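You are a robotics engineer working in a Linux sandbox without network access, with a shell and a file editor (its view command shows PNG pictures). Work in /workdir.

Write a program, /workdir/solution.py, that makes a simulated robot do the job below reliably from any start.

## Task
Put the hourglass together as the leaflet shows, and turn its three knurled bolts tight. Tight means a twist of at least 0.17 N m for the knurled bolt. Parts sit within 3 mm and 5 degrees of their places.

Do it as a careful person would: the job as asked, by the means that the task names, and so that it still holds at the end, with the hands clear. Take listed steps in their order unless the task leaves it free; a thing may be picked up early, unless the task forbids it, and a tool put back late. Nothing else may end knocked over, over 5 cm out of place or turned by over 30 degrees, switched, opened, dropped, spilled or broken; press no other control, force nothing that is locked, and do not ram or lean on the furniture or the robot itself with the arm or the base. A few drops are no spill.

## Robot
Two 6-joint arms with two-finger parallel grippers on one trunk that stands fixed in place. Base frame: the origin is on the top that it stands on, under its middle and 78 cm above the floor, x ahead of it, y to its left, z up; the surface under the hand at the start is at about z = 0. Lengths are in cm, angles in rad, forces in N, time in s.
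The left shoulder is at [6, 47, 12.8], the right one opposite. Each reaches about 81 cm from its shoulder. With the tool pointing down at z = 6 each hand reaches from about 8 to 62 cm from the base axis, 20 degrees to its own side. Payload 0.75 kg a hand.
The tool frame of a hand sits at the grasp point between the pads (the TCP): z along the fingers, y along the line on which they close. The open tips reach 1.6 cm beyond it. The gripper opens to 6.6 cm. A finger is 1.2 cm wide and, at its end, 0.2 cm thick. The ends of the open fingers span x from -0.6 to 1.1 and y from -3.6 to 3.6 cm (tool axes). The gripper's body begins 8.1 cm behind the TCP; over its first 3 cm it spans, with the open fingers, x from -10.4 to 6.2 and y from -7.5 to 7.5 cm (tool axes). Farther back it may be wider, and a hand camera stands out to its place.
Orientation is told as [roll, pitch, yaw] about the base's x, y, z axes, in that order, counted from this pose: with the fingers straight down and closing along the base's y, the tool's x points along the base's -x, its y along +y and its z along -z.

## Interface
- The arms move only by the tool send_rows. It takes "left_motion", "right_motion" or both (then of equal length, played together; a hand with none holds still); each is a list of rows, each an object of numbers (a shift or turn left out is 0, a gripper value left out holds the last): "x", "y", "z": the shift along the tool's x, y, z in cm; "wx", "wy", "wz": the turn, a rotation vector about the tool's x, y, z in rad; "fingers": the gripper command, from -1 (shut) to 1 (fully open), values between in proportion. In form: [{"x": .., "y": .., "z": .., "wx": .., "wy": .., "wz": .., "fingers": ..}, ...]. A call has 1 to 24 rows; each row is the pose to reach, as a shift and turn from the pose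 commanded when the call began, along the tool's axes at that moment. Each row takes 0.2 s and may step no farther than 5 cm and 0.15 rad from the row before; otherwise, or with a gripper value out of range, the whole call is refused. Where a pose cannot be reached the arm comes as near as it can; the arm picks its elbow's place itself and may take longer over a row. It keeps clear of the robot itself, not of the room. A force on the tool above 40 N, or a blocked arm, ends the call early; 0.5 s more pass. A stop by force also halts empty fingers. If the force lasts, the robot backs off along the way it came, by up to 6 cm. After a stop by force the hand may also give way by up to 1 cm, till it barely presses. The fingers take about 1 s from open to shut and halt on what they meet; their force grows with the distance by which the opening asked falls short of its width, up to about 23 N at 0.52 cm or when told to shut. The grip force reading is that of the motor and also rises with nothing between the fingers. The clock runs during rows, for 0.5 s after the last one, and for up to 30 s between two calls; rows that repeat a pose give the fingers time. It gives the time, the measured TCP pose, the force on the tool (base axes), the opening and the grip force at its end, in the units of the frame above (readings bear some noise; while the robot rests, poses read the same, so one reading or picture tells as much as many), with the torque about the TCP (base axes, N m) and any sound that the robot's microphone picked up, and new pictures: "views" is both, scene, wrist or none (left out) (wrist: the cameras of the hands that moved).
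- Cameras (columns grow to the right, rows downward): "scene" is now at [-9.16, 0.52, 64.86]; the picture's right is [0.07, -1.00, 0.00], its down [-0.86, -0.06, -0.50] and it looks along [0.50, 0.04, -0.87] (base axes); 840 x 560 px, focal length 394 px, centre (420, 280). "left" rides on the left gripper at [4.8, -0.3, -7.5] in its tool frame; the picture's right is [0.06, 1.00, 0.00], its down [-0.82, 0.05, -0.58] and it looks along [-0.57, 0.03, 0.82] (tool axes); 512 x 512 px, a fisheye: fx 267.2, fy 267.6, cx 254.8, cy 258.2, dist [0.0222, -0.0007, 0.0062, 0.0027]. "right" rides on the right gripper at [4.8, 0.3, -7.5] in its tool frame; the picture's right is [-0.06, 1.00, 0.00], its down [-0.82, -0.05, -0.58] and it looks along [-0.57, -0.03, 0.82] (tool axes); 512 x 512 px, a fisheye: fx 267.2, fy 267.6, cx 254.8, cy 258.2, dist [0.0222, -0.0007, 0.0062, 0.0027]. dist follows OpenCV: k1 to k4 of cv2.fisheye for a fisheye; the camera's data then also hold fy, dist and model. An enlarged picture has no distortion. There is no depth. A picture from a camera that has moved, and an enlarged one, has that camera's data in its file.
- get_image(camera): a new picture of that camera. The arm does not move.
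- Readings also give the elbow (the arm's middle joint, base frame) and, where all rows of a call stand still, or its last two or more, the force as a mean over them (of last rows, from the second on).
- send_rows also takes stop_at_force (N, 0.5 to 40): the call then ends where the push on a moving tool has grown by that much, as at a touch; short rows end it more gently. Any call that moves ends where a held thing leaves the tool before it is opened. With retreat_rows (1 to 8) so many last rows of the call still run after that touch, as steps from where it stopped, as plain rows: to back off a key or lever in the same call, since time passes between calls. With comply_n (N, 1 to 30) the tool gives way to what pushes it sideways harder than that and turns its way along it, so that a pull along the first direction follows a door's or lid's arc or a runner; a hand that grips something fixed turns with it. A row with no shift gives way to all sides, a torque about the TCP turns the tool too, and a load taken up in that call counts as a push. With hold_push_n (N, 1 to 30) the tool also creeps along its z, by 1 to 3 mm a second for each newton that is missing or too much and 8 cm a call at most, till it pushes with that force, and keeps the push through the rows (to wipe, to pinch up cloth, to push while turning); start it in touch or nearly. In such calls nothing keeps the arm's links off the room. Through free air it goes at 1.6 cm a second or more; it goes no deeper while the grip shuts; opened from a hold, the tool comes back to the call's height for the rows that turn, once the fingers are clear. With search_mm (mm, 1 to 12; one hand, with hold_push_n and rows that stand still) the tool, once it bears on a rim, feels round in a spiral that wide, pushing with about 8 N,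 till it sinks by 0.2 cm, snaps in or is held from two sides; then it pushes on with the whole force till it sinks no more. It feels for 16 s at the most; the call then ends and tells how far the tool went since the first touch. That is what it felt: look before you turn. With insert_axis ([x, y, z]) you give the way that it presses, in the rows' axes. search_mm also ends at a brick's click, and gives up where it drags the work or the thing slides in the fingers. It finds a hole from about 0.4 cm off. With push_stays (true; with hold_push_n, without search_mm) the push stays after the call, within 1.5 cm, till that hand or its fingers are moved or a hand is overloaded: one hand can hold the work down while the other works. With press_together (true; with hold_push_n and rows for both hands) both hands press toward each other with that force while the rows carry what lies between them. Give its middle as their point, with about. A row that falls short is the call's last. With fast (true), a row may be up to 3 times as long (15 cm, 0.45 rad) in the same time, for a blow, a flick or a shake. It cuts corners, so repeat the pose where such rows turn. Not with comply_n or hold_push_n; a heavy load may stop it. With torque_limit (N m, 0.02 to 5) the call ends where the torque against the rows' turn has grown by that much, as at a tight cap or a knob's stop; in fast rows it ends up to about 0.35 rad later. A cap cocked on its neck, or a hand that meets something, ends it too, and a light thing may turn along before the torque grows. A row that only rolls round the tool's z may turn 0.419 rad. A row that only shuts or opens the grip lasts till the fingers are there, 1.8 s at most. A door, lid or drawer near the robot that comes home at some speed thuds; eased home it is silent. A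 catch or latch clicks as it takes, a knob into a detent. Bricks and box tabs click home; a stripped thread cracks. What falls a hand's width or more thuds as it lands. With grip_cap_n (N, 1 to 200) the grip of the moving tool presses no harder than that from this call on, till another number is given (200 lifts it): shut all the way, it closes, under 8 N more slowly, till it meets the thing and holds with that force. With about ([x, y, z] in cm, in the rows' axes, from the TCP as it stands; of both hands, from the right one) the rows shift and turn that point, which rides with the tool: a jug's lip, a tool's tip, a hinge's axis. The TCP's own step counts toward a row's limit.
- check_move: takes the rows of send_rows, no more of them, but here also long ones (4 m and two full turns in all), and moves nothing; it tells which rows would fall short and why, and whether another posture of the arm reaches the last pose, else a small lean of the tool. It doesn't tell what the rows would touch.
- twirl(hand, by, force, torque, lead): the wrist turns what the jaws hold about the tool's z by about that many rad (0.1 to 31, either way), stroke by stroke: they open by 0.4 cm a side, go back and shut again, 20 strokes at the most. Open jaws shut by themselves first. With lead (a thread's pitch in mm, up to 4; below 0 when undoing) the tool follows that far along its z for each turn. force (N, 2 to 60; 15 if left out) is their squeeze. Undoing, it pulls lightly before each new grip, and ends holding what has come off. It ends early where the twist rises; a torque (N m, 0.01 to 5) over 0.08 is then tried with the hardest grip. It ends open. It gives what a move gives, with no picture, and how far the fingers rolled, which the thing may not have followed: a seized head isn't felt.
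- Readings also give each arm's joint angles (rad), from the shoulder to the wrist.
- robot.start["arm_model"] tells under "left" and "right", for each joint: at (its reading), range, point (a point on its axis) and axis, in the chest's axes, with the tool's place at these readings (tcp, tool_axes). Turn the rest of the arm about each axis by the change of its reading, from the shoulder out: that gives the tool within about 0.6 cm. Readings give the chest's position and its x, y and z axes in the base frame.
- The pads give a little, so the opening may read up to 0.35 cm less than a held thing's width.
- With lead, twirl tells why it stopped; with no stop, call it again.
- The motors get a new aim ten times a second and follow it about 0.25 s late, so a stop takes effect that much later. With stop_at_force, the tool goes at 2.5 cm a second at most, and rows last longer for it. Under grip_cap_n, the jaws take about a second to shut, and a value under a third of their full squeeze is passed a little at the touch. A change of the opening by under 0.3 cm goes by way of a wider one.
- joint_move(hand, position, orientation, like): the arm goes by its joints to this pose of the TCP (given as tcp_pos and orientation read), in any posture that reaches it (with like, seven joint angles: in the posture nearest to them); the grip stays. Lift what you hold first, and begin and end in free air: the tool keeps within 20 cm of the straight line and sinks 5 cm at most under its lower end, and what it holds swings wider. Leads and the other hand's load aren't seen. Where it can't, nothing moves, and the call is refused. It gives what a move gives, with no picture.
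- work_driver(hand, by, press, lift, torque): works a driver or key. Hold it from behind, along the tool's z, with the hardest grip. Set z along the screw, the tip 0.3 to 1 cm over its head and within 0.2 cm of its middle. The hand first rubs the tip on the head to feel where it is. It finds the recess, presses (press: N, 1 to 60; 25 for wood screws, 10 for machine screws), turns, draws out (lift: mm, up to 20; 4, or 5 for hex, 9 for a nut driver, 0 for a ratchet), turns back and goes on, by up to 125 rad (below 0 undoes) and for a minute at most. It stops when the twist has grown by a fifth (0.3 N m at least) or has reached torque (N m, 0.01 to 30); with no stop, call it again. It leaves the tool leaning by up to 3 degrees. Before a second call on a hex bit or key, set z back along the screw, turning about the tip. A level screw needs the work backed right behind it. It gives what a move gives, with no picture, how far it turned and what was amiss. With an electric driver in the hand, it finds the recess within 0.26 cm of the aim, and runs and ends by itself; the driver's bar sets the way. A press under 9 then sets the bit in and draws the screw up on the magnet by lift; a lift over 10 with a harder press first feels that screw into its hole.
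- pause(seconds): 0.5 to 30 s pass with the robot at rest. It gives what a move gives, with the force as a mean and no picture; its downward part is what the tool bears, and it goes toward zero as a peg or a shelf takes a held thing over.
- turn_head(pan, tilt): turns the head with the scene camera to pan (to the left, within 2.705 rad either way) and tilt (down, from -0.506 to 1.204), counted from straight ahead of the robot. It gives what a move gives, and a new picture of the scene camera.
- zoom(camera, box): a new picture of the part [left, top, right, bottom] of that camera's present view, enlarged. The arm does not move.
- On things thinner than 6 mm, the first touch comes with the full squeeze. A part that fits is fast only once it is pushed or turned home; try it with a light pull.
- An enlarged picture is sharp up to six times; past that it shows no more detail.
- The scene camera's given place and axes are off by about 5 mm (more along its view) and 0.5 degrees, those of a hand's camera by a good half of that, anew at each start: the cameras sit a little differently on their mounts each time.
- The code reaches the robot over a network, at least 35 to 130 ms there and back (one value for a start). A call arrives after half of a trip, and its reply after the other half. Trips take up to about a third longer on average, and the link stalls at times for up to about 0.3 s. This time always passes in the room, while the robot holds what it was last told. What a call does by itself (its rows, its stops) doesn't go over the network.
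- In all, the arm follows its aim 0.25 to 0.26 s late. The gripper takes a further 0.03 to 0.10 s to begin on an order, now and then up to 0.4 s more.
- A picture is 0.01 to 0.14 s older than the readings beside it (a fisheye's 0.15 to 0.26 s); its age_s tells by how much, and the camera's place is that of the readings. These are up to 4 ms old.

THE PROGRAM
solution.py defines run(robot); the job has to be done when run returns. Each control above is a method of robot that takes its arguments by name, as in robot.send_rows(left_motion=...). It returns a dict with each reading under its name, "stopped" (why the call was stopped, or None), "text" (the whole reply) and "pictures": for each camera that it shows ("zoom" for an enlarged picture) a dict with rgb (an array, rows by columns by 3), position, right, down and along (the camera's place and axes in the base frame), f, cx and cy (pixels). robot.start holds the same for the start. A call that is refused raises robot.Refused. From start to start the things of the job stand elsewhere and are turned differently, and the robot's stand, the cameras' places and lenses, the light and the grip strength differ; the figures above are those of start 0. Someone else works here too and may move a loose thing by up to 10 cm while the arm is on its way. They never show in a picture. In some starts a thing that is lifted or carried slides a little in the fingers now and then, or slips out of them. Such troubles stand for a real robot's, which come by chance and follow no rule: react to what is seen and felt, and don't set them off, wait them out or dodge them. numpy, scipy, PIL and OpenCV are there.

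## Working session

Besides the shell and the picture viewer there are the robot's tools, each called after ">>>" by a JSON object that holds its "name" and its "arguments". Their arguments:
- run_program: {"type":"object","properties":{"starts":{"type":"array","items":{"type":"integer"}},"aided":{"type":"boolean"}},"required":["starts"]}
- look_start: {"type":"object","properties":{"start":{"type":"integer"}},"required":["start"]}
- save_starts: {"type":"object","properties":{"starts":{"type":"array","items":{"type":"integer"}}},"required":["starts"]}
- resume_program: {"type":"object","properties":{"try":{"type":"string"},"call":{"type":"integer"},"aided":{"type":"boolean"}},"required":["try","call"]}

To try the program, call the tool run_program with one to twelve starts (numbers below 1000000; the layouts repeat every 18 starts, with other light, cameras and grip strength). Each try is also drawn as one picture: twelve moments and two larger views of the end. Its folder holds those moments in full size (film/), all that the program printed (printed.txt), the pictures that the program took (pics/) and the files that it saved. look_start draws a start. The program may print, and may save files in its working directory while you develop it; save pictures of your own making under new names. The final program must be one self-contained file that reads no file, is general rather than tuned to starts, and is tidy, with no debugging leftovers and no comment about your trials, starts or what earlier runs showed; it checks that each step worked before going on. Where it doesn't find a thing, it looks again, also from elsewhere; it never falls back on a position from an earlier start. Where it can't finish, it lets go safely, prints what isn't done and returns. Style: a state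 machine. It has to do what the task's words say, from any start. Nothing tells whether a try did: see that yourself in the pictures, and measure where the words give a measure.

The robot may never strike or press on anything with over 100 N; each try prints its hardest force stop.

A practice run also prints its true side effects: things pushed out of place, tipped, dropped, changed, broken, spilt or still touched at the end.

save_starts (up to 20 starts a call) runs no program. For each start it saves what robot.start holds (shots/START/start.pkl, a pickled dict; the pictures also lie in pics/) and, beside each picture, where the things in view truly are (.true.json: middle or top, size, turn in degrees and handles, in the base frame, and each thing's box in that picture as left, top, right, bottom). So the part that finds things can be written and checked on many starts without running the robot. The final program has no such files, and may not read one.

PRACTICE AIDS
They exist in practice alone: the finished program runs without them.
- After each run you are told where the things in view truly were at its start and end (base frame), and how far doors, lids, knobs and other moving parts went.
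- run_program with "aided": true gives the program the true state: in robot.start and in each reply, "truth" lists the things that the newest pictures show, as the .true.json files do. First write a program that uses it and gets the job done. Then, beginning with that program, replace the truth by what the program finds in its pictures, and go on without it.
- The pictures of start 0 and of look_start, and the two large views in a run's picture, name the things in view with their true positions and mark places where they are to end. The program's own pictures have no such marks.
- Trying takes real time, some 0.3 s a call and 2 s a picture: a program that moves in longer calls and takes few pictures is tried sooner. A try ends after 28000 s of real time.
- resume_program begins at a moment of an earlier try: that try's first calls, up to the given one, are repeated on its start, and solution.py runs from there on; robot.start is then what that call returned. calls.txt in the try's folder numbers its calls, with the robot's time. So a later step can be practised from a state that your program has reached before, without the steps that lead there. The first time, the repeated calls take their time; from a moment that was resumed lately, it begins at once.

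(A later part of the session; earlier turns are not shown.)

```bash
cd /workdir; grep -v " see " runs/015_start0/log.txt | cut -c1-175 | head -130
```

```text
[295 0s] STATE choose step 6 cpu 0 right top plate 1
[295 0s]   grasp right knurled bolt 1 tool z [ 0.52  0.3  -0.8 ] q [ 0.81 -0.36  2.29 -0.34  0.61  0.51]
[295 0s] STATE approach step 7 cpu 1 right knurled bolt 1
[297 448s]   move r n=23 tip [ 33.21 -23.94  18.77] err [ 0.08 -0.01 -0.17] dq [-4.  4.  1.  6. -4. -6.] F [2.9 2.1 1. ] gap 4.25 0.1
[299 451s]   move r n=2 tip [ 33.66 -23.75  17.15] err [0.01 0.05 0.  ] dq [ 1.  2. -3.  1.  2. -3.] F [ 0.  -0.4  0.6] gap 4.25 0.1
[301 453s]   move r n=3 tip [ 33.59 -23.78  15.04] err [-0.05  0.04 -0.06] dq [ 5.  2. -1. -7.  4. 13.] F [1.4 0.4 1.6] gap 4.25 0.1
[302 453s] STATE grip step 7 cpu 2 right knurled bolt 1
[303 455s]   fingers r 0.00 -> 2.39 f 23.6 shift [-0.01 -0.01 -0.04]
[304 458s]   move r n=8 tip [ 33.39 -23.77  19.7 ] err [-0.2   0.01 -0.23] dq [ 4. -1.  7.  0. -1.  1.] F [-0.1  0.6 -3.1] gap 2.39 23.4
[305 458s] STATE carry step 7 cpu 2 right knurled bolt 1
[306 463s]   move r n=14 tip [33.09 -4.92 31.32] err [0.01 0.07 0.03] dq [ 1.  3. -5. -0.  2. -2.] F [-1.  -0.6 -0.9] gap 2.39 22.6
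[308 470s]   move l n=25 tip [28.46  3.65 21.28] err [-0.14 -0.18 -0.13] dq [ 4.  5. -4.  1.  3.  3.] F [ 1.  -2.3  0.8] gap 6.58 0.1
[310 470s]   MISS [-0.008 -0.653 15.3  ] lean [0.009 0.042]  [True, True]
[310 470s] STATE align step 7 cpu 4 right knurled bolt 1
[311 474s]   move r n=6 tip [33.33 -5.02 30.02] err [ 0.17 -0.05 -0.32] dq [ -4.  -1.  12.   3. -12.  -7.] F [1.2 2.7 2. ] gap 2.39 22.9
[312 476s]   inch r want [-0.15  0.05  0.33] got [-0.19 -0.17 -0.09] daim [  0. -10.   0.   3.   0.   0.] dq [ 0. -1.  1.  1.  7. -0.] F -2.4 off 0.222 h 0.69
[313 477s]   inch r want [0.04 0.22 0.41] got [-0.06  0.05  0.3 ] daim [ 0. -7.  0.  2. -5.  5.] dq [-0. -6. -0.  0. -1.  7.] F -1.6 off 0.191 h 0.99
[314 478s]   inch r want [0.1  0.17 0.11] got [0.07 0.06 0.16] daim [ 0.  0.  0.  1. -4. -6.] dq [ 1. -2. -1. -2. -2.  2.] F -3.8 off 0.105 h 1.15
[316 478s]   MISS [-0.081  0.132 14.273] lean [ 0.011 -0.029]  [True, True]
[316 478s] STATE centre step 7 cpu 6 right knurled bolt 1
[317 482s]   inch r want [ 0.12 -0.18 -0.35] got [ 0.2  -0.09  0.13] daim [ 0. 30.  0. -7.  7.  0.] dq [-1. -1. -3. -4.  1. -4.] F -1.9 off 0.123 h 1.30
[318 483s]   inch r want [-0.08 -0.09 -0.35] got [-0.15  0.02 -0.32] daim [0. 6. 0. 0. 4. 0.] dq [ 3.  7. -1. -1.  4.  0.] F -0.5 off 0.129 h 0.98
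[319 484s]   inch r want [ 0.07 -0.11 -0.35] got [ 0.    0.01 -0.03] daim [ 0.  6.  0. -3.  2.  0.] dq [-1.  0.  0.  2. -1. -3.] F 0.0 off 0.136 h 0.95
[320 486s]   inch r want [ 0.06 -0.12 -0.35] got [-0.1  -0.11 -0.46] daim [ 0.  6.  0. -3.  2.  0.] dq [ 1.  7.  2. -2.  3.  3.] F -1.6 off 0.158 h 0.48
[321 487s]   inch r want [ 0.16 -0.01 -0.31] got [ 0.12 -0.11 -0.46] daim [ 0.  6.  0. -3. -5.  0.] dq [-3. 10. -2.  1.  3. -4.] F -1.4 off 0.107 h 0.03
[322 489s]   inch r want [0.04 0.1  0.14] got [0.14 0.23 0.14] daim [  0. -26.   0.   3.  -3.   0.] dq [-0. -0. -0.  2. -8. -1.] F 0.2 off 0.163 h 0.16
[323 490s]   inch r want [-0.1  -0.13  0.01] got [-0.17 -0.3  -0.11] daim [0. 0. 0. 0. 8. 0.] dq [-0. -1.  1. -1. 10.  1.] F -3.0 off 0.189 h 0.05
[324 492s]   inch r want [0.08 0.17 0.12] got [0.09 0.17 0.1 ] daim [ 0.  0.  0.  1. -8.  0.] dq [-1.  0. -1.  3. -5. -2.] F 0.5 off 0.016 h 0.16
[326 492s]   MISS [ 0.131 -0.082 13.308] lean [ 0.016 -0.004]  [True, True]
[327 495s]   inch r want [-0.08  0.03 -0.04] got [0.04 0.09 0.09] daim [ 0. -0.  0.  2.  0.  0.] dq [ 2. -1. -1. -3. -3.  3.] F -2.2 off 0.133 h 0.30
[328 496s]   inch r want [-0.12 -0.06 -0.13] got [-0.14 -0.11 -0.32] daim [ 0. 26.  0.  1.  7.  0.] dq [-0.  4.  1.  1.  5.  1.] F -2.9 off 0.058 h -0.02
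[329 497s]   inch r want [0.02 0.05 0.19] got [0.09 0.23 0.07] daim [  0. -27.   0.   0.  -6.   0.] dq [ 0. -0.  1.  2. -9. -3.] F 0.5 off 0.188 h 0.05
[330 499s]   inch r want [-0.07 -0.18  0.12] got [-0.13 -0.18  0.06] daim [ 0. -3.  0. -3.  8.  0.] dq [ 0. -4.  2. -1.  5. -1.] F 1.4 off 0.064 h 0.11
[331 500s]   inch r want [0.06 0.01 0.05] got [ 0.03 -0.01 -0.05] daim [ 0.  0.  0. -1. -5.  0.] dq [-1.  0.  2.  1. -2. -1.] F -2.6 off 0.041 h 0.06
[332 502s]   inch r want [0.04 0.02 0.11] got [-0.04 -0.07  0.02] daim [ 0. -2.  0.  0. -1.  0.] dq [-0. -0. -1. -0.  3.  0.] F -3.1 off 0.113 h 0.08
[333 503s]   inch r want [0.08 0.08 0.09] got [0.11 0.   0.05] daim [ 0.  0.  0.  0. -3.  0.] dq [ 1. -0. -1. -4. -2.  2.] F -0.7 off 0.083 h 0.12
[334 504s]   inch r want [-0.03  0.08  0.05] got [0.06 0.12 0.13] daim [ 0.  0.  0.  3. -1.  0.] dq [ 2. -1. -1. -3. -3.  3.] F -0.8 off 0.089 h 0.25
[335 506s]   inch r want [-0.08 -0.04 -0.08] got [-0.2  -0.18 -0.09] daim [0. 0. 0. 1. 6. 0.] dq [-2. -1.  1.  5.  7. -4.] F -2.0 off 0.184 h 0.16
[336 507s]   inch r want [0.12 0.14 0.01] got [0.04 0.16 0.13] daim [ 0.  0.  0.  0. -8.  0.] dq [ 1.  0. -3.  0. -3.  1.] F -2.8 off 0.079 h 0.29
[337 509s]   inch r want [ 0.08 -0.02 -0.12] got [0.14 0.2  0.12] daim [ 0. 26.  0. -3.  0.  0.] dq [-0. -1.  2.  1. -9. -0.] F -1.9 off 0.229 h 0.40
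[338 510s]   inch r want [-0.06 -0.22 -0.23] got [-0.12 -0.13 -0.21] daim [ 0.  3.  0. -2.  9.  0.] dq [-1.  1.  2.  2.  4. -2.] F -0.6 off 0.105 h 0.20
[339 512s]   inch r want [ 0.06 -0.09 -0.03] got [-0.08 -0.29 -0.1 ] daim [ 0.  0.  0. -2.  1.  0.] dq [-1.  0. -1. -1. 10. -1.] F -0.8 off 0.240 h 0.10
[340 513s]   inch r want [0.14 0.2  0.07] got [0.46 0.15 0.12] daim [  0.   0.   0.   0. -10.   0.] dq [  1.   0.   0. -11. -13.   7.] F -0.9 off 0.321 h 0.22
[341 514s]   inch r want [-0.32  0.04 -0.05] got [-0.4   0.1  -0.06] daim [0. 0. 0. 8. 8. 4.] dq [ 1.  1. -0.  9.  5. -0.] F 0.0 off 0.099 h 0.16
[341 514s] STATE enter step 7 cpu 7 right knurled bolt 1
[341 514s] STATE peck step 7 cpu 7 right knurled bolt 1
[343 514s]   MISS [ 0.06  -0.027 13.276] lean [ 0.017 -0.004]  [True, True]
[343 514s] STATE centre step 7 cpu 9 right knurled bolt 1
[345 514s]   MISS [ 0.056 -0.034 13.271] lean [ 0.017 -0.004]  [True, True]
[345 514s] STATE enter step 7 cpu 10 right knurled bolt 1
[346 519s]   inch r want [ 0.   0.  -0.2] got [ 0.04  0.03 -0.09] daim [ 0.  4.  0. -0.  0.  0.] dq [-0.  1.  1. -0. -3.  1.] F 0.3 off 0.087 h 0.08
[347 520s]   inch r want [ 0.   0.  -0.2] got [-0.17 -0.05 -0.38] daim [0. 4. 0. 0. 0. 0.] dq [-1.  6.  1.  5.  4. -2.] F -2.5 off 0.102 h -0.30
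[348 521s]   inch r want [ 0.   0.  -0.2] got [-0.06 -0.04 -0.12] daim [0. 4. 0. 0. 0. 0.] dq [ 1.  3. -2. -1.  4.  3.] F -2.2 off 0.164 h -0.41
[348 521s] STATE insert step 7 cpu 10 right knurled bolt 1
[349 524s]   move r n=6 tip [33.31 -4.77 27.92] err [0.15 0.24 0.16] dq [ 2.  4. -6. -4. -8.  3.] F [ 2.1  2.  -1.1] gap 2.39 23.6
[351 524s]   MISS [ 0.154  0.152 11.736] lean [ 0.001 -0.007]  [True, True]
[352 530s]   move r n=12 tip [33.42 -4.72 23.4 ] err [0.17 0.16 0.13] dq [ 1.  4. -6. -5. -4.  7.] F [0.3 1.1 1.6] gap 2.39 23.0
[354 530s]   MISS [0.262 0.213 7.3  ] lean [ 0.001 -0.004]  [True, True]
[355 535s]   move r n=11 tip [33.48 -4.55 19.44] err [0.16 0.28 0.29] dq [  0.   4. -11.   2.  -2.  -4.] F [-0.5 -1.3 -1.2] gap 2.39 23.0
[357 535s]   MISS [0.115 0.096 3.131] lean [0.014 0.013]  [True, True]
[358 539s]   move r n=8 tip [33.54 -4.51 16.6 ] err [0.18 0.29 0.32] dq [  0.   4. -13.   0.   1.  -5.] F [0.4 1.2 1.1] gap 2.39 23.1
[359 541s]   inch r want [ 0.   0.  -0.2] got [-0.02  0.04 -0.15] daim [ 0.  8.  0.  0. -1.  0.] dq [ 2.  0.  6. -2. -8.  4.] F 1.6 off 0.472 h -12.94
[360 542s]   inch r want [ 0.   0.  -0.2] got [-0.07 -0.09 -0.26] daim [ 0.  4.  0.  0. -1.  0.] dq [-2.  4.  2.  6. -0. -4.] F 0.3 off 0.361 h -13.20
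[362 542s]   MISS [ 0.183  0.187 -0.041] lean [0.007 0.011]  [True, None]
[362 542s] STATE release step 7 cpu 17 right knurled bolt 1
[363 546s]   fingers r 3.67 -> 3.7 f 0.1 shift [ 0.05 -0.01 -0.02]
[364 549s]   move r n=6 tip [32.56 -6.86 19.06] err [ 0.11 -0.09 -0.16] dq [-2.  3.  0. -3.  1.  4.] F [ 1.6  2.8 -0.3] gap 3.7 0.0
[366 549s]   MISS [ 0.148  0.245 -0.278] lean [-0.005 -0.   ]  [False, True]
[366 549s] STATE choose step 7 cpu 19 right knurled bolt 1
[366 549s]   grasp right knurled bolt 3 tool z [ 0.52  0.3  -0.8 ] q [ 0.99 -0.55  2.43 -0.46  0.72  0.73]
[366 549s] STATE approach step 8 cpu 20 right knurled bolt 3
[367 556s]   move r n=13 tip [ 27.14 -25.44  19.06] err [0.   0.17 0.06] dq [ 2.  4. -4.  2. -1.  2.] F [1.9 2.6 0.8] gap 4.19 0.0
[369 558s]   move r n=3 tip [ 27.91 -25.55  17.2 ] err [-0.   -0.05  0.06] dq [-2. -3.  1.  3. -0. -0.] F [ 0.  -1.2  0.2] gap 4.19 0.1
[371 560s]   move r n=3 tip [ 27.9  -25.35  15.01] err [-0.02  0.15 -0.09] dq [ 0.  5. -1.  5. -4. -5.] F [-0.8  1.3  1. ] gap 4.19 0.1
[372 562s]   inch r want [ 0.02 -0.15  0.08] got [ 0.08 -0.22  0.08] daim [  0. -17.   0.  -4.  10.   3.] dq [-4. -3. -1. -2.  7. -6.] F -0.1
[373 562s] STATE grip step 8 cpu 20 right knurled bolt 3
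[374 563s]   fingers r 0.00 -> 2.4 f 23.6 shift [-0.07 -0.01 -0.03]
[375 566s]   move r n=8 tip [ 27.89 -25.9   19.87] err [-0.02 -0.31 -0.07] dq [-5. -5.  3.  1.  7. -1.] F [-0.1 -0.3 -1.8] gap 2.4 23.1
[376 566s] STATE carry step 8 cpu 21 right knurled bolt 3
[377 571s]   move r n=16 tip [25.92 -1.2  31.55] err [-0.15 -0.11  0.2 ] dq [ 5. -6.  2. -9.  2.  9.] F [-0.9 -3.7 -3.4] gap 2.4 23.3
[379 578s]   move l n=21 tip [18.35  4.94 21.5 ] err [-0.09 -0.05 -0.  ] dq [ 1.  1. -4.  8.  1. -2.] F [ 0.5 -1.2  0.6] gap 6.58 0.0
[381 578s]   MISS [-0.131 -0.093 15.488] lean [-0.    0.01]  [True, True]
[381 578s] STATE align step 8 cpu 22 right knurled bolt 3
[382 581s]   move r n=3 tip [26.11 -1.19 30.32] err [-0.03 -0.1  -0.09] dq [ 1. -4.  7. -3. -3.  4.] F [ 1.3  1.1 -1.6] gap 2.4 22.9
[384 581s]   MISS [-0.004 -0.081 14.096] lean [0.004 0.007]  [True, True]
[384 581s] STATE centre step 8 cpu 23 right knurled bolt 3
[385 583s]   inch r want [ 0.06  0.13 -0.35] got [ 0.08  0.09 -0.22] daim [ 0. 28.  0.  0. -3.  0.] dq [-1.  5. -0.  1. -3. -1.] F -1.7 off 0.037 h 0.78
[386 585s]   inch r want [-0.02  0.03 -0.35] got [ 0.01 -0.02 -0.28] daim [0. 7. 0. 0. 0. 0.] dq [-2.  4.  2.  3. -1. -1.] F -0.1 off 0.057 h 0.51
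[387 586s]   inch r want [-0.03  0.05 -0.34] got [-0.08 -0.2  -0.52] daim [ 0.  7.  0.  1.  0. -0.] dq [-0. 11. -4.  1. 11. -1.] F -2.1 off 0.254 h -0.02
[388 588s]   inch r want [0.05 0.25 0.19] got [0.06 0.13 0.06] daim [  0. -27.   0.   1.  -6.   0.] dq [ 0. -2.  2. -1. -7.  1.] F -1.9 off 0.118 h 0.04
[389 589s]   inch r want [-0.01  0.12  0.13] got [-0.01  0.05  0.13] daim [ 0. -2.  0.  1. -3.  0.] dq [ 1.  1. -6. -0.  3.  1.] F -2.1 off 0.065 h 0.17
[390 590s]   inch r want [0.   0.07 0.  ] got [0.07 0.25 0.09] daim [ 0.  0.  0.  0. -1.  0.] dq [ -0.  -2.   2.   1. -10.  -0.] F 0.7 off 0.191 h 0.26
[391 592s]   inch r want [-0.06 -0.18 -0.09] got [-0.09 -0.26 -0.08] daim [0. 0. 0. 0. 9. 0.] dq [ 1. -0. -0. -2.  9.  2.] F -0.5 off 0.088 h 0.18
[392 593s]   inch r want [ 0.03  0.08 -0.01] got [0.02 0.12 0.15] daim [ 0.  0.  0.  0. -6.  0.] dq [ 1.  0. -4. -0. -0. -0.] F -4.4 off 0.043 h 0.33
[393 595s]   inch r want [ 0.01 -0.04 -0.16] got [-0.    0.18 -0.17] daim [ 0. 27.  0.  0.  5. -0.] dq [ 0.  3.  2.  2. -6. -0.] F -0.7 off 0.218 h 0.16
[394 596s]   inch r want [ 0.01 -0.22  0.01] got [ 0.   -0.22 -0.08] daim [ 0.  0.  0. -4.  4.  0.] dq [-1.  1. -1. -1.  8. -1.] F -2.3 off 0.015 h 0.09
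[396 596s]   MISS [ 0.071  0.091 13.188] lean [0.011 0.027]  [True, True]
[397 599s]   inch r want [-0.03 -0.03  0.08] got [ 0.04 -0.2  -0.07] daim [  0. -26.   0.   0.   1.  -0.] dq [-1. -0.  1. -1.  5. -0.] F -0.8 off 0.180 h 0.01
[398 600s]   inch r want [-0.07  0.17  0.16] got [-0.    0.19  0.04] daim [ 0. -2.  0.  5. -7. -0.] dq [ 1. -2.  4. -0. -9.  2.] F 0.1 off 0.071 h 0.05
[399 602s]   inch r want [-0.07 -0.03  0.12] got [-0.14 -0.06  0.02] daim [ 0. -3.  0.  1.  5.  0.] dq [-0.  1. -3.  3.  6. -1.] F -0.6 off 0.081 h 0.07
[400 603s]   inch r want [0.07 0.04 0.1 ] got [0.03 0.06 0.05] daim [ 0. -2.  0. -3. -6. -0.] dq [ 0. -1.  1. -0. -3.  0.] F -1.3 off 0.052 h 0.12
[401 605s]   inch r want [ 0.04 -0.03  0.05] got [ 0.18 -0.06  0.2 ] daim [ 0.  0.  0. -1.  0.  0.] dq [ 1. -5.  2. -7. -2.  1.] F 1.9 off 0.140 h 0.32
[402 606s]   inch r want [-0.14  0.03 -0.15] got [-0.2   0.07 -0.01] daim [ 0. 27.  0.  5.  5.  0.] dq [-2.  1. -2.  9.  2. -3.] F -0.1 off 0.075 h 0.31
[403 608s]   inch r want [ 0.06 -0.04 -0.14] got [ 0.06 -0.13 -0.2 ] daim [ 0.  3.  0. -3.  0. -0.] dq [-1.  4. -1. -2.  4.  0.] F -3.3 off 0.090 h 0.11
[404 609s]   inch r want [0.   0.09 0.06] got [-0.01  0.24  0.05] daim [ 0.  0.  0.  3. -6.  0.] dq [ 0.  1. -1.  5. -6. -7.] F 0.4 off 0.150 h 0.16
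[405 610s]   inch r want [ 0.01 -0.15  0.01] got [ 0.01 -0.21 -0.09] daim [ 0.  0.  0. -3.  7.  0.] dq [-0. -1.  2. -3.  4.  1.] F -2.0 off 0.056 h 0.07
[406 612s]   inch r want [-0.    0.06  0.1 ] got [0.03 0.07 0.04] daim [  0. -26.   0.   0.  -5.   0.] dq [ 0. -1.  1. -0. -3.  0.] F -2.1 off 0.036 h 0.11
[408 612s]   MISS [ 0.121  0.081 13.248] lean [0.009 0.026]  [True, True]
[409 614s]   inch r want [-0.08 -0.    0.02] got [-0.16 -0.1   0.02] daim [ 0. -0.  0.  3.  5.  0.] dq [ 1. -2.  0.  1.  4.  2.] F 0.8 off 0.128 h 0.16
[410 616s]   inch r want [0.09 0.09 0.01] got [0.08 0.28 0.13] daim [ 0.  0.  0. -3. -7.  0.] dq [-0.  0. -1.  1. -8. -2.] F 0.3 off 0.187 h 0.30
[410 616s] STATE enter step 8 cpu 26 right knurled bolt 3
[410 616s] STATE peck step 8 cpu 26 right knurled bolt 3
[412 616s]   MISS [ 0.069  0.246 13.409] lean [0.008 0.021]  [True, True]
[412 616s] STATE centre step 8 cpu 27 right knurled bolt 3
[413 618s]   inch r want [-0.03 -0.17 -0.14] got [ 0.05 -0.15 -0.13] daim [ 0. 26.  0. -1.  8.  0.] dq [-1. -0.  3. -1.  1. -2.] F 0.6 off 0.080 h 0.18
[414 620s]   inch r want [-0.08 -0.02 -0.01] got [-0.12  0.01 -0.06] daim [0. 0. 0. 3. 1. 0.] dq [ 0. -1.  2.  2. -1.  5.] F -1.2 off 0.054 h 0.11
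[415 621s]   inch r want [ 0.05 -0.03  0.06] got [ 0.05 -0.19 -0.04] daim [ 0.  0.  0. -3.  0.  0.] dq [-2.  2. -3.  1.  7. -3.] F -2.6 off 0.161 h 0.07
[416 623s]   inch r want [-0.01  0.16  0.1 ] got [0.04 0.23 0.06] daim [ 0.  0.  0.  3. -8.  0.] dq [ 0. -0.  1.  0. -8.  1.] F -1.2 off 0.086 h 0.13
[417 624s]   inch r want [-0.05 -0.07  0.04] got [ 0.04 -0.18 -0.09] daim [ 0. -0.  0.  0.  6.  0.] dq [ 1.  1. -0. -5.  5.  1.] F -2.7 off 0.148 h 0.05
[418 626s]   inch r want [-0.1   0.11  0.12] got [-0.1   0.09  0.12] daim [  0. -26.   0.   3.  -6.   0.] dq [-0. -1. -2.  4.  1. -2.] F -1.5 off 0.030 h 0.17
[420 626s]   MISS [ 0.062  0.044 13.289] lean [0.012 0.027]  [True, True]
[421 628s]   inch r want [-0.03  0.04 -0.02] got [0.05 0.21 0.12] daim [0. 0. 0. 1. 0. 0.] dq [ 0. -0. -1.  0. -6.  2.] F -2.2 off 0.186 h 0.31
[422 629s]   inch r want [-0.09 -0.17 -0.14] got [-0.16 -0.13 -0.08] daim [ 0. 26.  0.  0.  9.  0.] dq [-0.  0.  0.  4.  5. -1.] F -0.4 off 0.078 h 0.23
[423 631s]   inch r want [ 0.07 -0.04 -0.06] got [ 0.06 -0.12 -0.05] daim [ 0.  0.  0. -4.  0.  0.] dq [-1.  1. -0. -2.  3. -1.] F -0.3 off 0.083 h 0.17
[424 632s]   inch r want [ 0.01  0.08 -0.  ] got [0.04 0.13 0.01] daim [ 0.  0.  0.  0. -6. -0.] dq [ 1.  1. -1. -2. -3.  2.] F -1.5 off 0.051 h 0.18
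[425 634s]   inch r want [-0.03 -0.04 -0.01] got [-0.   -0.01 -0.03] daim [0. 0. 0. 0. 5. 0.] dq [-0. -1.  2.  0. -1.  0.] F 1.4 off 0.042 h 0.15
[426 635s]   inch r want [-0.02 -0.04  0.02] got [-0.06 -0.1  -0.06] daim [0. 0. 0. 0. 1. 0.] dq [ 1. -1.  2.  0.  2. -1.] F 0.2 off 0.073 h 0.09
[427 636s]   inch r want [0.04 0.06 0.08] got [0.03 0.06 0.01] daim [ 0.  0.  0.  0. -6.  0.] dq [ 2.  0.  0. -3. -2.  3.] F -2.1 off 0.009 h 0.10
[429 636s]   MISS [ 0.034  0.091 13.222] lean [0.01  0.029]  [True, True]
[429 636s] STATE enter step 8 cpu 29 right knurled bolt 3
```

```bash
cd /workdir; ls; ls src dev runs; wc -l src/*
```

```text
dev
pics
runs
shots
solution.py
src
start0
dev:
build.py
draw.py
dv.py
e1.py
e2.py
e3.py
e4.py
hook.py
mont.py
ov.py
rect.py
t_plan.py
x_cmd.py
x_fric.py
x_inch.py
x_jump.py
x_noise.py
xkin.py
xlib.py

runs:
002_start0
003_start0
004_start0
005_start0
005_start1
005_start3
005_start8
006_start0
007_start0
007_start8
008_start0
008_start8
009_start0
009_start3
009_start5
009_start8
010_start0
011_start0
012_start0
013_start0
014_start0
015_start0

src:
a_head.py
b_shapes.py
c_fit.py
c_kinds.py
d_belief.py
e_arm.py
f_world.py
g_plan.py
h_job.py
  110 src/a_head.py
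  163 src/b_shapes.py
  229 src/c_fit.py
   73 src/c_kinds.py
  118 src/d_belief.py
  260 src/e_arm.py
  207 src/f_world.py
  216 src/g_plan.py
  279 src/h_job.py
 1655 total
```

```bash
cd /workdir; cat src/a_head.py src/b_shapes.py
```

```text
"""Assembles the hourglass: cork ring, sand glass, cork ring, three pillars, top plate, three bolts.

Parts are found in the scene camera and located by fitting their outlines to the pictures of the
scene camera and the hand cameras. A state machine runs through the leaflet's steps; each step is
checked before the next one begins. Lengths are in cm, angles in rad.
"""
import copy
import itertools
import math
from collections import namedtuple

import cv2
import numpy as np
from scipy.spatial.transform import Rotation

UP = np.array([0.0, 0.0, 1.0])


# ---------------------------------------------------------------------------- rigid motions

def rot_x(a):
    c, s = math.cos(a), math.sin(a)
    return np.array([[1, 0, 0], [0, c, -s], [0, s, c]])


def rot_y(a):
    c, s = math.cos(a), math.sin(a)
    return np.array([[c, 0, s], [0, 1, 0], [-s, 0, c]])


def rot_z(a):
    c, s = math.cos(a), math.sin(a)
    return np.array([[c, -s, 0], [s, c, 0], [0, 0, 1]])


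def rot_vec(w):
    return cv2.Rodrigues(np.array(w, float))[0]


def vec_of(R):
    return Rotation.from_matrix(R[:3, :3]).as_rotvec()


def pose(p=(0, 0, 0), R=None):
    T = np.eye(4)
    T[:3, 3] = p
    if R is not None:
        T[:3, :3] = R
    return T


def inverse(T):
    return pose(-T[:3, :3].T @ T[:3, 3], T[:3, :3].T)


def apply(T, P):
    return np.asarray(P, float) @ T[:3, :3].T + T[:3, 3]


def shifted(T, d):
    return pose(T[:3, 3] + d, T[:3, :3])


def twist(x):
    """The small motion with shift x[:3] and rotation vector x[3:]."""
    return pose(x[:3], rot_vec(x[3:6]))


def untwist(T):
    return np.r_[T[:3, 3], vec_of(T)]


def norm(v):
    return float(np.linalg.norm(v))


def unit(v):
    return v / np.maximum(np.linalg.norm(v, axis=-1, keepdims=True), 1e-12)


def wrap(a, period=2 * math.pi):
    return (a + period / 2) % period - period / 2


def turn_onto(a, b):
    """The shortest rotation that takes direction a to direction b."""
    axis = np.cross(a, b)
    return rot_vec(unit(axis) * math.atan2(norm(axis), a @ b))


def lean(T):
    return math.acos(np.clip(T[2, 2], -1, 1))


def heading(T):
    return math.atan2(T[1, 0], T[0, 0])

def ramp(value, zero, one):
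    return np.clip((value - zero) / (one - zero), 0, 1)


def circle(radius, height, count):
    return [(radius * math.cos(a), radius * math.sin(a), height)
            for a in np.linspace(0, 2 * math.pi, count, False)]


class Trouble(Exception):
    """Something did not go as expected; the state machine decides what to do about it."""



# ---------------------------------------------------------------------------- shapes of the parts

OUTLINE, CREASE, HOLE, CLEAR = 0, 1, 2, 3


class Lathe:
    """A solid of revolution. Its profile (radius, height) runs from the bottom outward and up."""

    def __init__(self, profile, creases=(), holes=(), skip=(), spacing=0.2):
        self.profile = np.array(profile, float)
        step = unit(np.diff(self.profile, axis=0))
        self.normals = np.c_[step[:, 1], -step[:, 0]]
        self.creases, self.holes, self.skip, self.spacing = creases, holes, skip, spacing
        self.radius = self.profile[:, 0].max()
        self.height = self.profile[:, 1].max()

    def edges(self, eye):
        """Edge points seen from eye, with their tangents, outward directions and kinds."""
        found = []
        closed = np.allclose(self.profile[0], self.profile[-1])
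        count = len(self.normals)
        for i in range(0 if closed else 1, count):
            r, z = self.profile[i]
            a, b = self.normals[i - 1], self.normals[i]
            if i in self.skip or a[0] * b[1] - a[1] * b[0] < 1e-6:
                continue
            phi = np.linspace(0, 2 * math.pi, max(36 if i in self.holes else 20, int(2 * math.pi * r / self.spacing)), False)
            out = np.c_[np.cos(phi), np.sin(phi), 0 * phi]
            reach, rise = out @ eye - r, eye[2] - z
            front_a, front_b = a[0] * reach + a[1] * rise > 0, b[0] * reach + b[1] * rise > 0
            keep = front_a != front_b
            kind = np.where(keep, OUTLINE, CREASE)
            side = out * (a[0] + b[0]) + UP * (a[1] + b[1])
            if i in self.holes:
                kind, side = kind * 0 + HOLE, -out
            if i in self.creases or i in self.holes:
                keep = front_a | front_b
            found.append(np.c_[out * r + UP * z, np.cross(UP, out), side, kind][keep])
        rho, toward = math.hypot(eye[0], eye[1]), math.atan2(eye[1], eye[0])
        for (r0, z0), (r1, z1), n in zip(self.profile, self.profile[1:], self.normals):
            if n[0] < 0.2:
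                continue
            c = (r0 - n[1] * (eye[2] - z0) / n[0]) / max(rho, 1e-6)
            steps = int(math.hypot(r1 - r0, z1 - z0) / self.spacing)
            if abs(c) >= 1 or steps < 1:
                continue
            t = (np.arange(steps)[:, None] + 0.5) / steps
            for phi in (toward + math.acos(c), toward - math.acos(c)):
                out = np.array([math.cos(phi), math.sin(phi), 0])
                a, b = out * r0 + UP * z0, out * r1 + UP * z1
                rest = np.r_[unit(b - a), out * n[0] + UP * n[1], OUTLINE]
                found.append(np.c_[a + t * (b - a), np.tile(rest, (steps, 1))])
        return np.vstack(found)

    def hides(self, P, eye):
        """Which of the points P the solid hides from eye."""
        d = unit(eye - P)
        far = np.linalg.norm(eye - P, axis=1)
        hidden = np.zeros(len(P), bool)
        dd, pd, pp = (d[:, :2] ** 2).sum(1), (P[:, :2] * d[:, :2]).sum(1), (P[:, :2] ** 2).sum(1)
        with np.errstate(divide="ignore", invalid="ignore"):
            for (r0, z0), (r1, z1) in zip(self.profile, self.profile[1:]):
                if abs(z1 - z0) < 1e-6:
                    t = (z0 - P[:, 2]) / d[:, 2]
                    rr = pp + 2 * t * pd + t * t * dd
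                    hidden |= (t > 0.05) & (t < far) & ((rr - r0 * r0) * (rr - r1 * r1) < 0)
                    continue
                k = (r1 - r0) / (z1 - z0)
                r, dr = r0 + k * (P[:, 2] - z0), k * d[:, 2]
                a, b, c = dd - dr * dr, pd - r * dr, pp - r * r
                root = np.sqrt(b * b - a * c)
                for t in ((-b - root) / a, (-b + root) / a):
                    z = P[:, 2] + t * d[:, 2]
                    hidden |= (t > 0.05) & (t < far) & ((z - z0) * (z - z1) < 0)
        return hidden


class Prism:
    """A flat polygon, counter-clockwise, raised to a height."""

    def __init__(self, corners, height, spacing=0.25):
        self.corners, self.height = np.array(corners, float), height
        self.sides = np.roll(self.corners, -1, axis=0) - self.corners
        rows = []
        for a, side in zip(self.corners, self.sides):
            steps = max(1, round(norm(side) / spacing))
            for t in (np.arange(steps) + 0.5) / steps:
                along = unit(side)
                rows.append([*(a + t * side), 0, *along, 0, along[1], -along[0], 0, OUTLINE])
        self.rim = np.array(rows)

    def edges(self, eye):
        facing = ((eye - self.rim[:, :3]) * self.rim[:, 6:9]).sum(1) > 0
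        top, bottom = self.rim.copy(), self.rim.copy()
        top[:, 2], top[:, 8], bottom[:, 8] = self.height, 1, -1
        return np.vstack([top[facing != (eye[2] > self.height)], bottom[facing != (eye[2] < 0)]])

    def hides(self, P, eye):
        d = eye - P
        rel = self.corners[None] - P[:, None, :2]
        with np.errstate(divide="ignore", invalid="ignore"):
            det = d[:, None, 0] * self.sides[:, 1] - d[:, None, 1] * self.sides[:, 0]
            t = (rel[..., 0] * self.sides[:, 1] - rel[..., 1] * self.sides[:, 0]) / det
            s = (rel[..., 0] * d[:, None, 1] - rel[..., 1] * d[:, None, 0]) / det
            z = P[:, None, 2] + t * d[:, None, 2]
            crossing = (s >= 0) & (s < 1)
            hidden = (crossing & (t > 0.003) & (t < 1) & (z > 0) & (z < self.height)).any(1)
            for level in (0, self.height):
                at = (level - P[:, 2]) / d[:, 2]
                inside = (crossing & (t > at[:, None])).sum(1) % 2 == 1
                hidden |= inside & (at > 0.003) & (at < 1)
        return hidden


class Drilled:
    """A solid with three holes in its top, on the circle of the pillars."""

    def __init__(self, solid, hole_radius):
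        self.solid, self.height, self.hole_radius = solid, solid.height, hole_radius
        phi = np.linspace(0, 2 * math.pi, 24, False)
        out = np.c_[np.cos(phi), np.sin(phi), 0 * phi]
        self.rims = np.vstack([np.c_[seat + UP * self.height + out * hole_radius, np.cross(UP, out),
                                     -out, 0 * phi + HOLE] for seat in SEATS])

    def edges(self, eye):
        return np.vstack([self.solid.edges(eye), self.rims[:len(self.rims) * int(eye[2] > self.height)]])

    def hides(self, P, eye):
        top = P + (eye - P) * ((self.height - P[:, 2]) / (eye[2] - P[:, 2]))[:, None]
        off = np.maximum(*(np.linalg.norm(Q[:, None, :2] - SEATS[:, :2], axis=-1) for Q in (P, top)))
        return self.solid.hides(P, eye) & (off.min(1) > self.hole_radius - 0.05)


class Vessel:
    """A clear solid with an opaque filling."""

    def __init__(self, wall, filling):
        self.wall, self.filling, self.height = wall, filling, wall.height

    def edges(self, eye):
        wall = self.wall.edges(eye)
        wall = wall[~self.wall.hides(wall[:, :3] + 0.02 * unit(wall[:, 6:9]), eye)]
        wall[:, 9] = CLEAR
        return np.vstack([self.filling.edges(eye), wall])

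    def hides(self, P, eye):
        return self.filling.hides(P, eye)


def mirrored(half, height):
    return half + [(r, height - z) for r, z in reversed(half) if z < height / 2]


def threefold(points):
    return np.vstack([np.array(points) @ rot_z(k * THIRD).T for k in range(3)])


THIRD = 2 * math.pi / 3
SEAT_RADIUS = 4.61
SEATS = threefold([(SEAT_RADIUS, 0, 0)])
```

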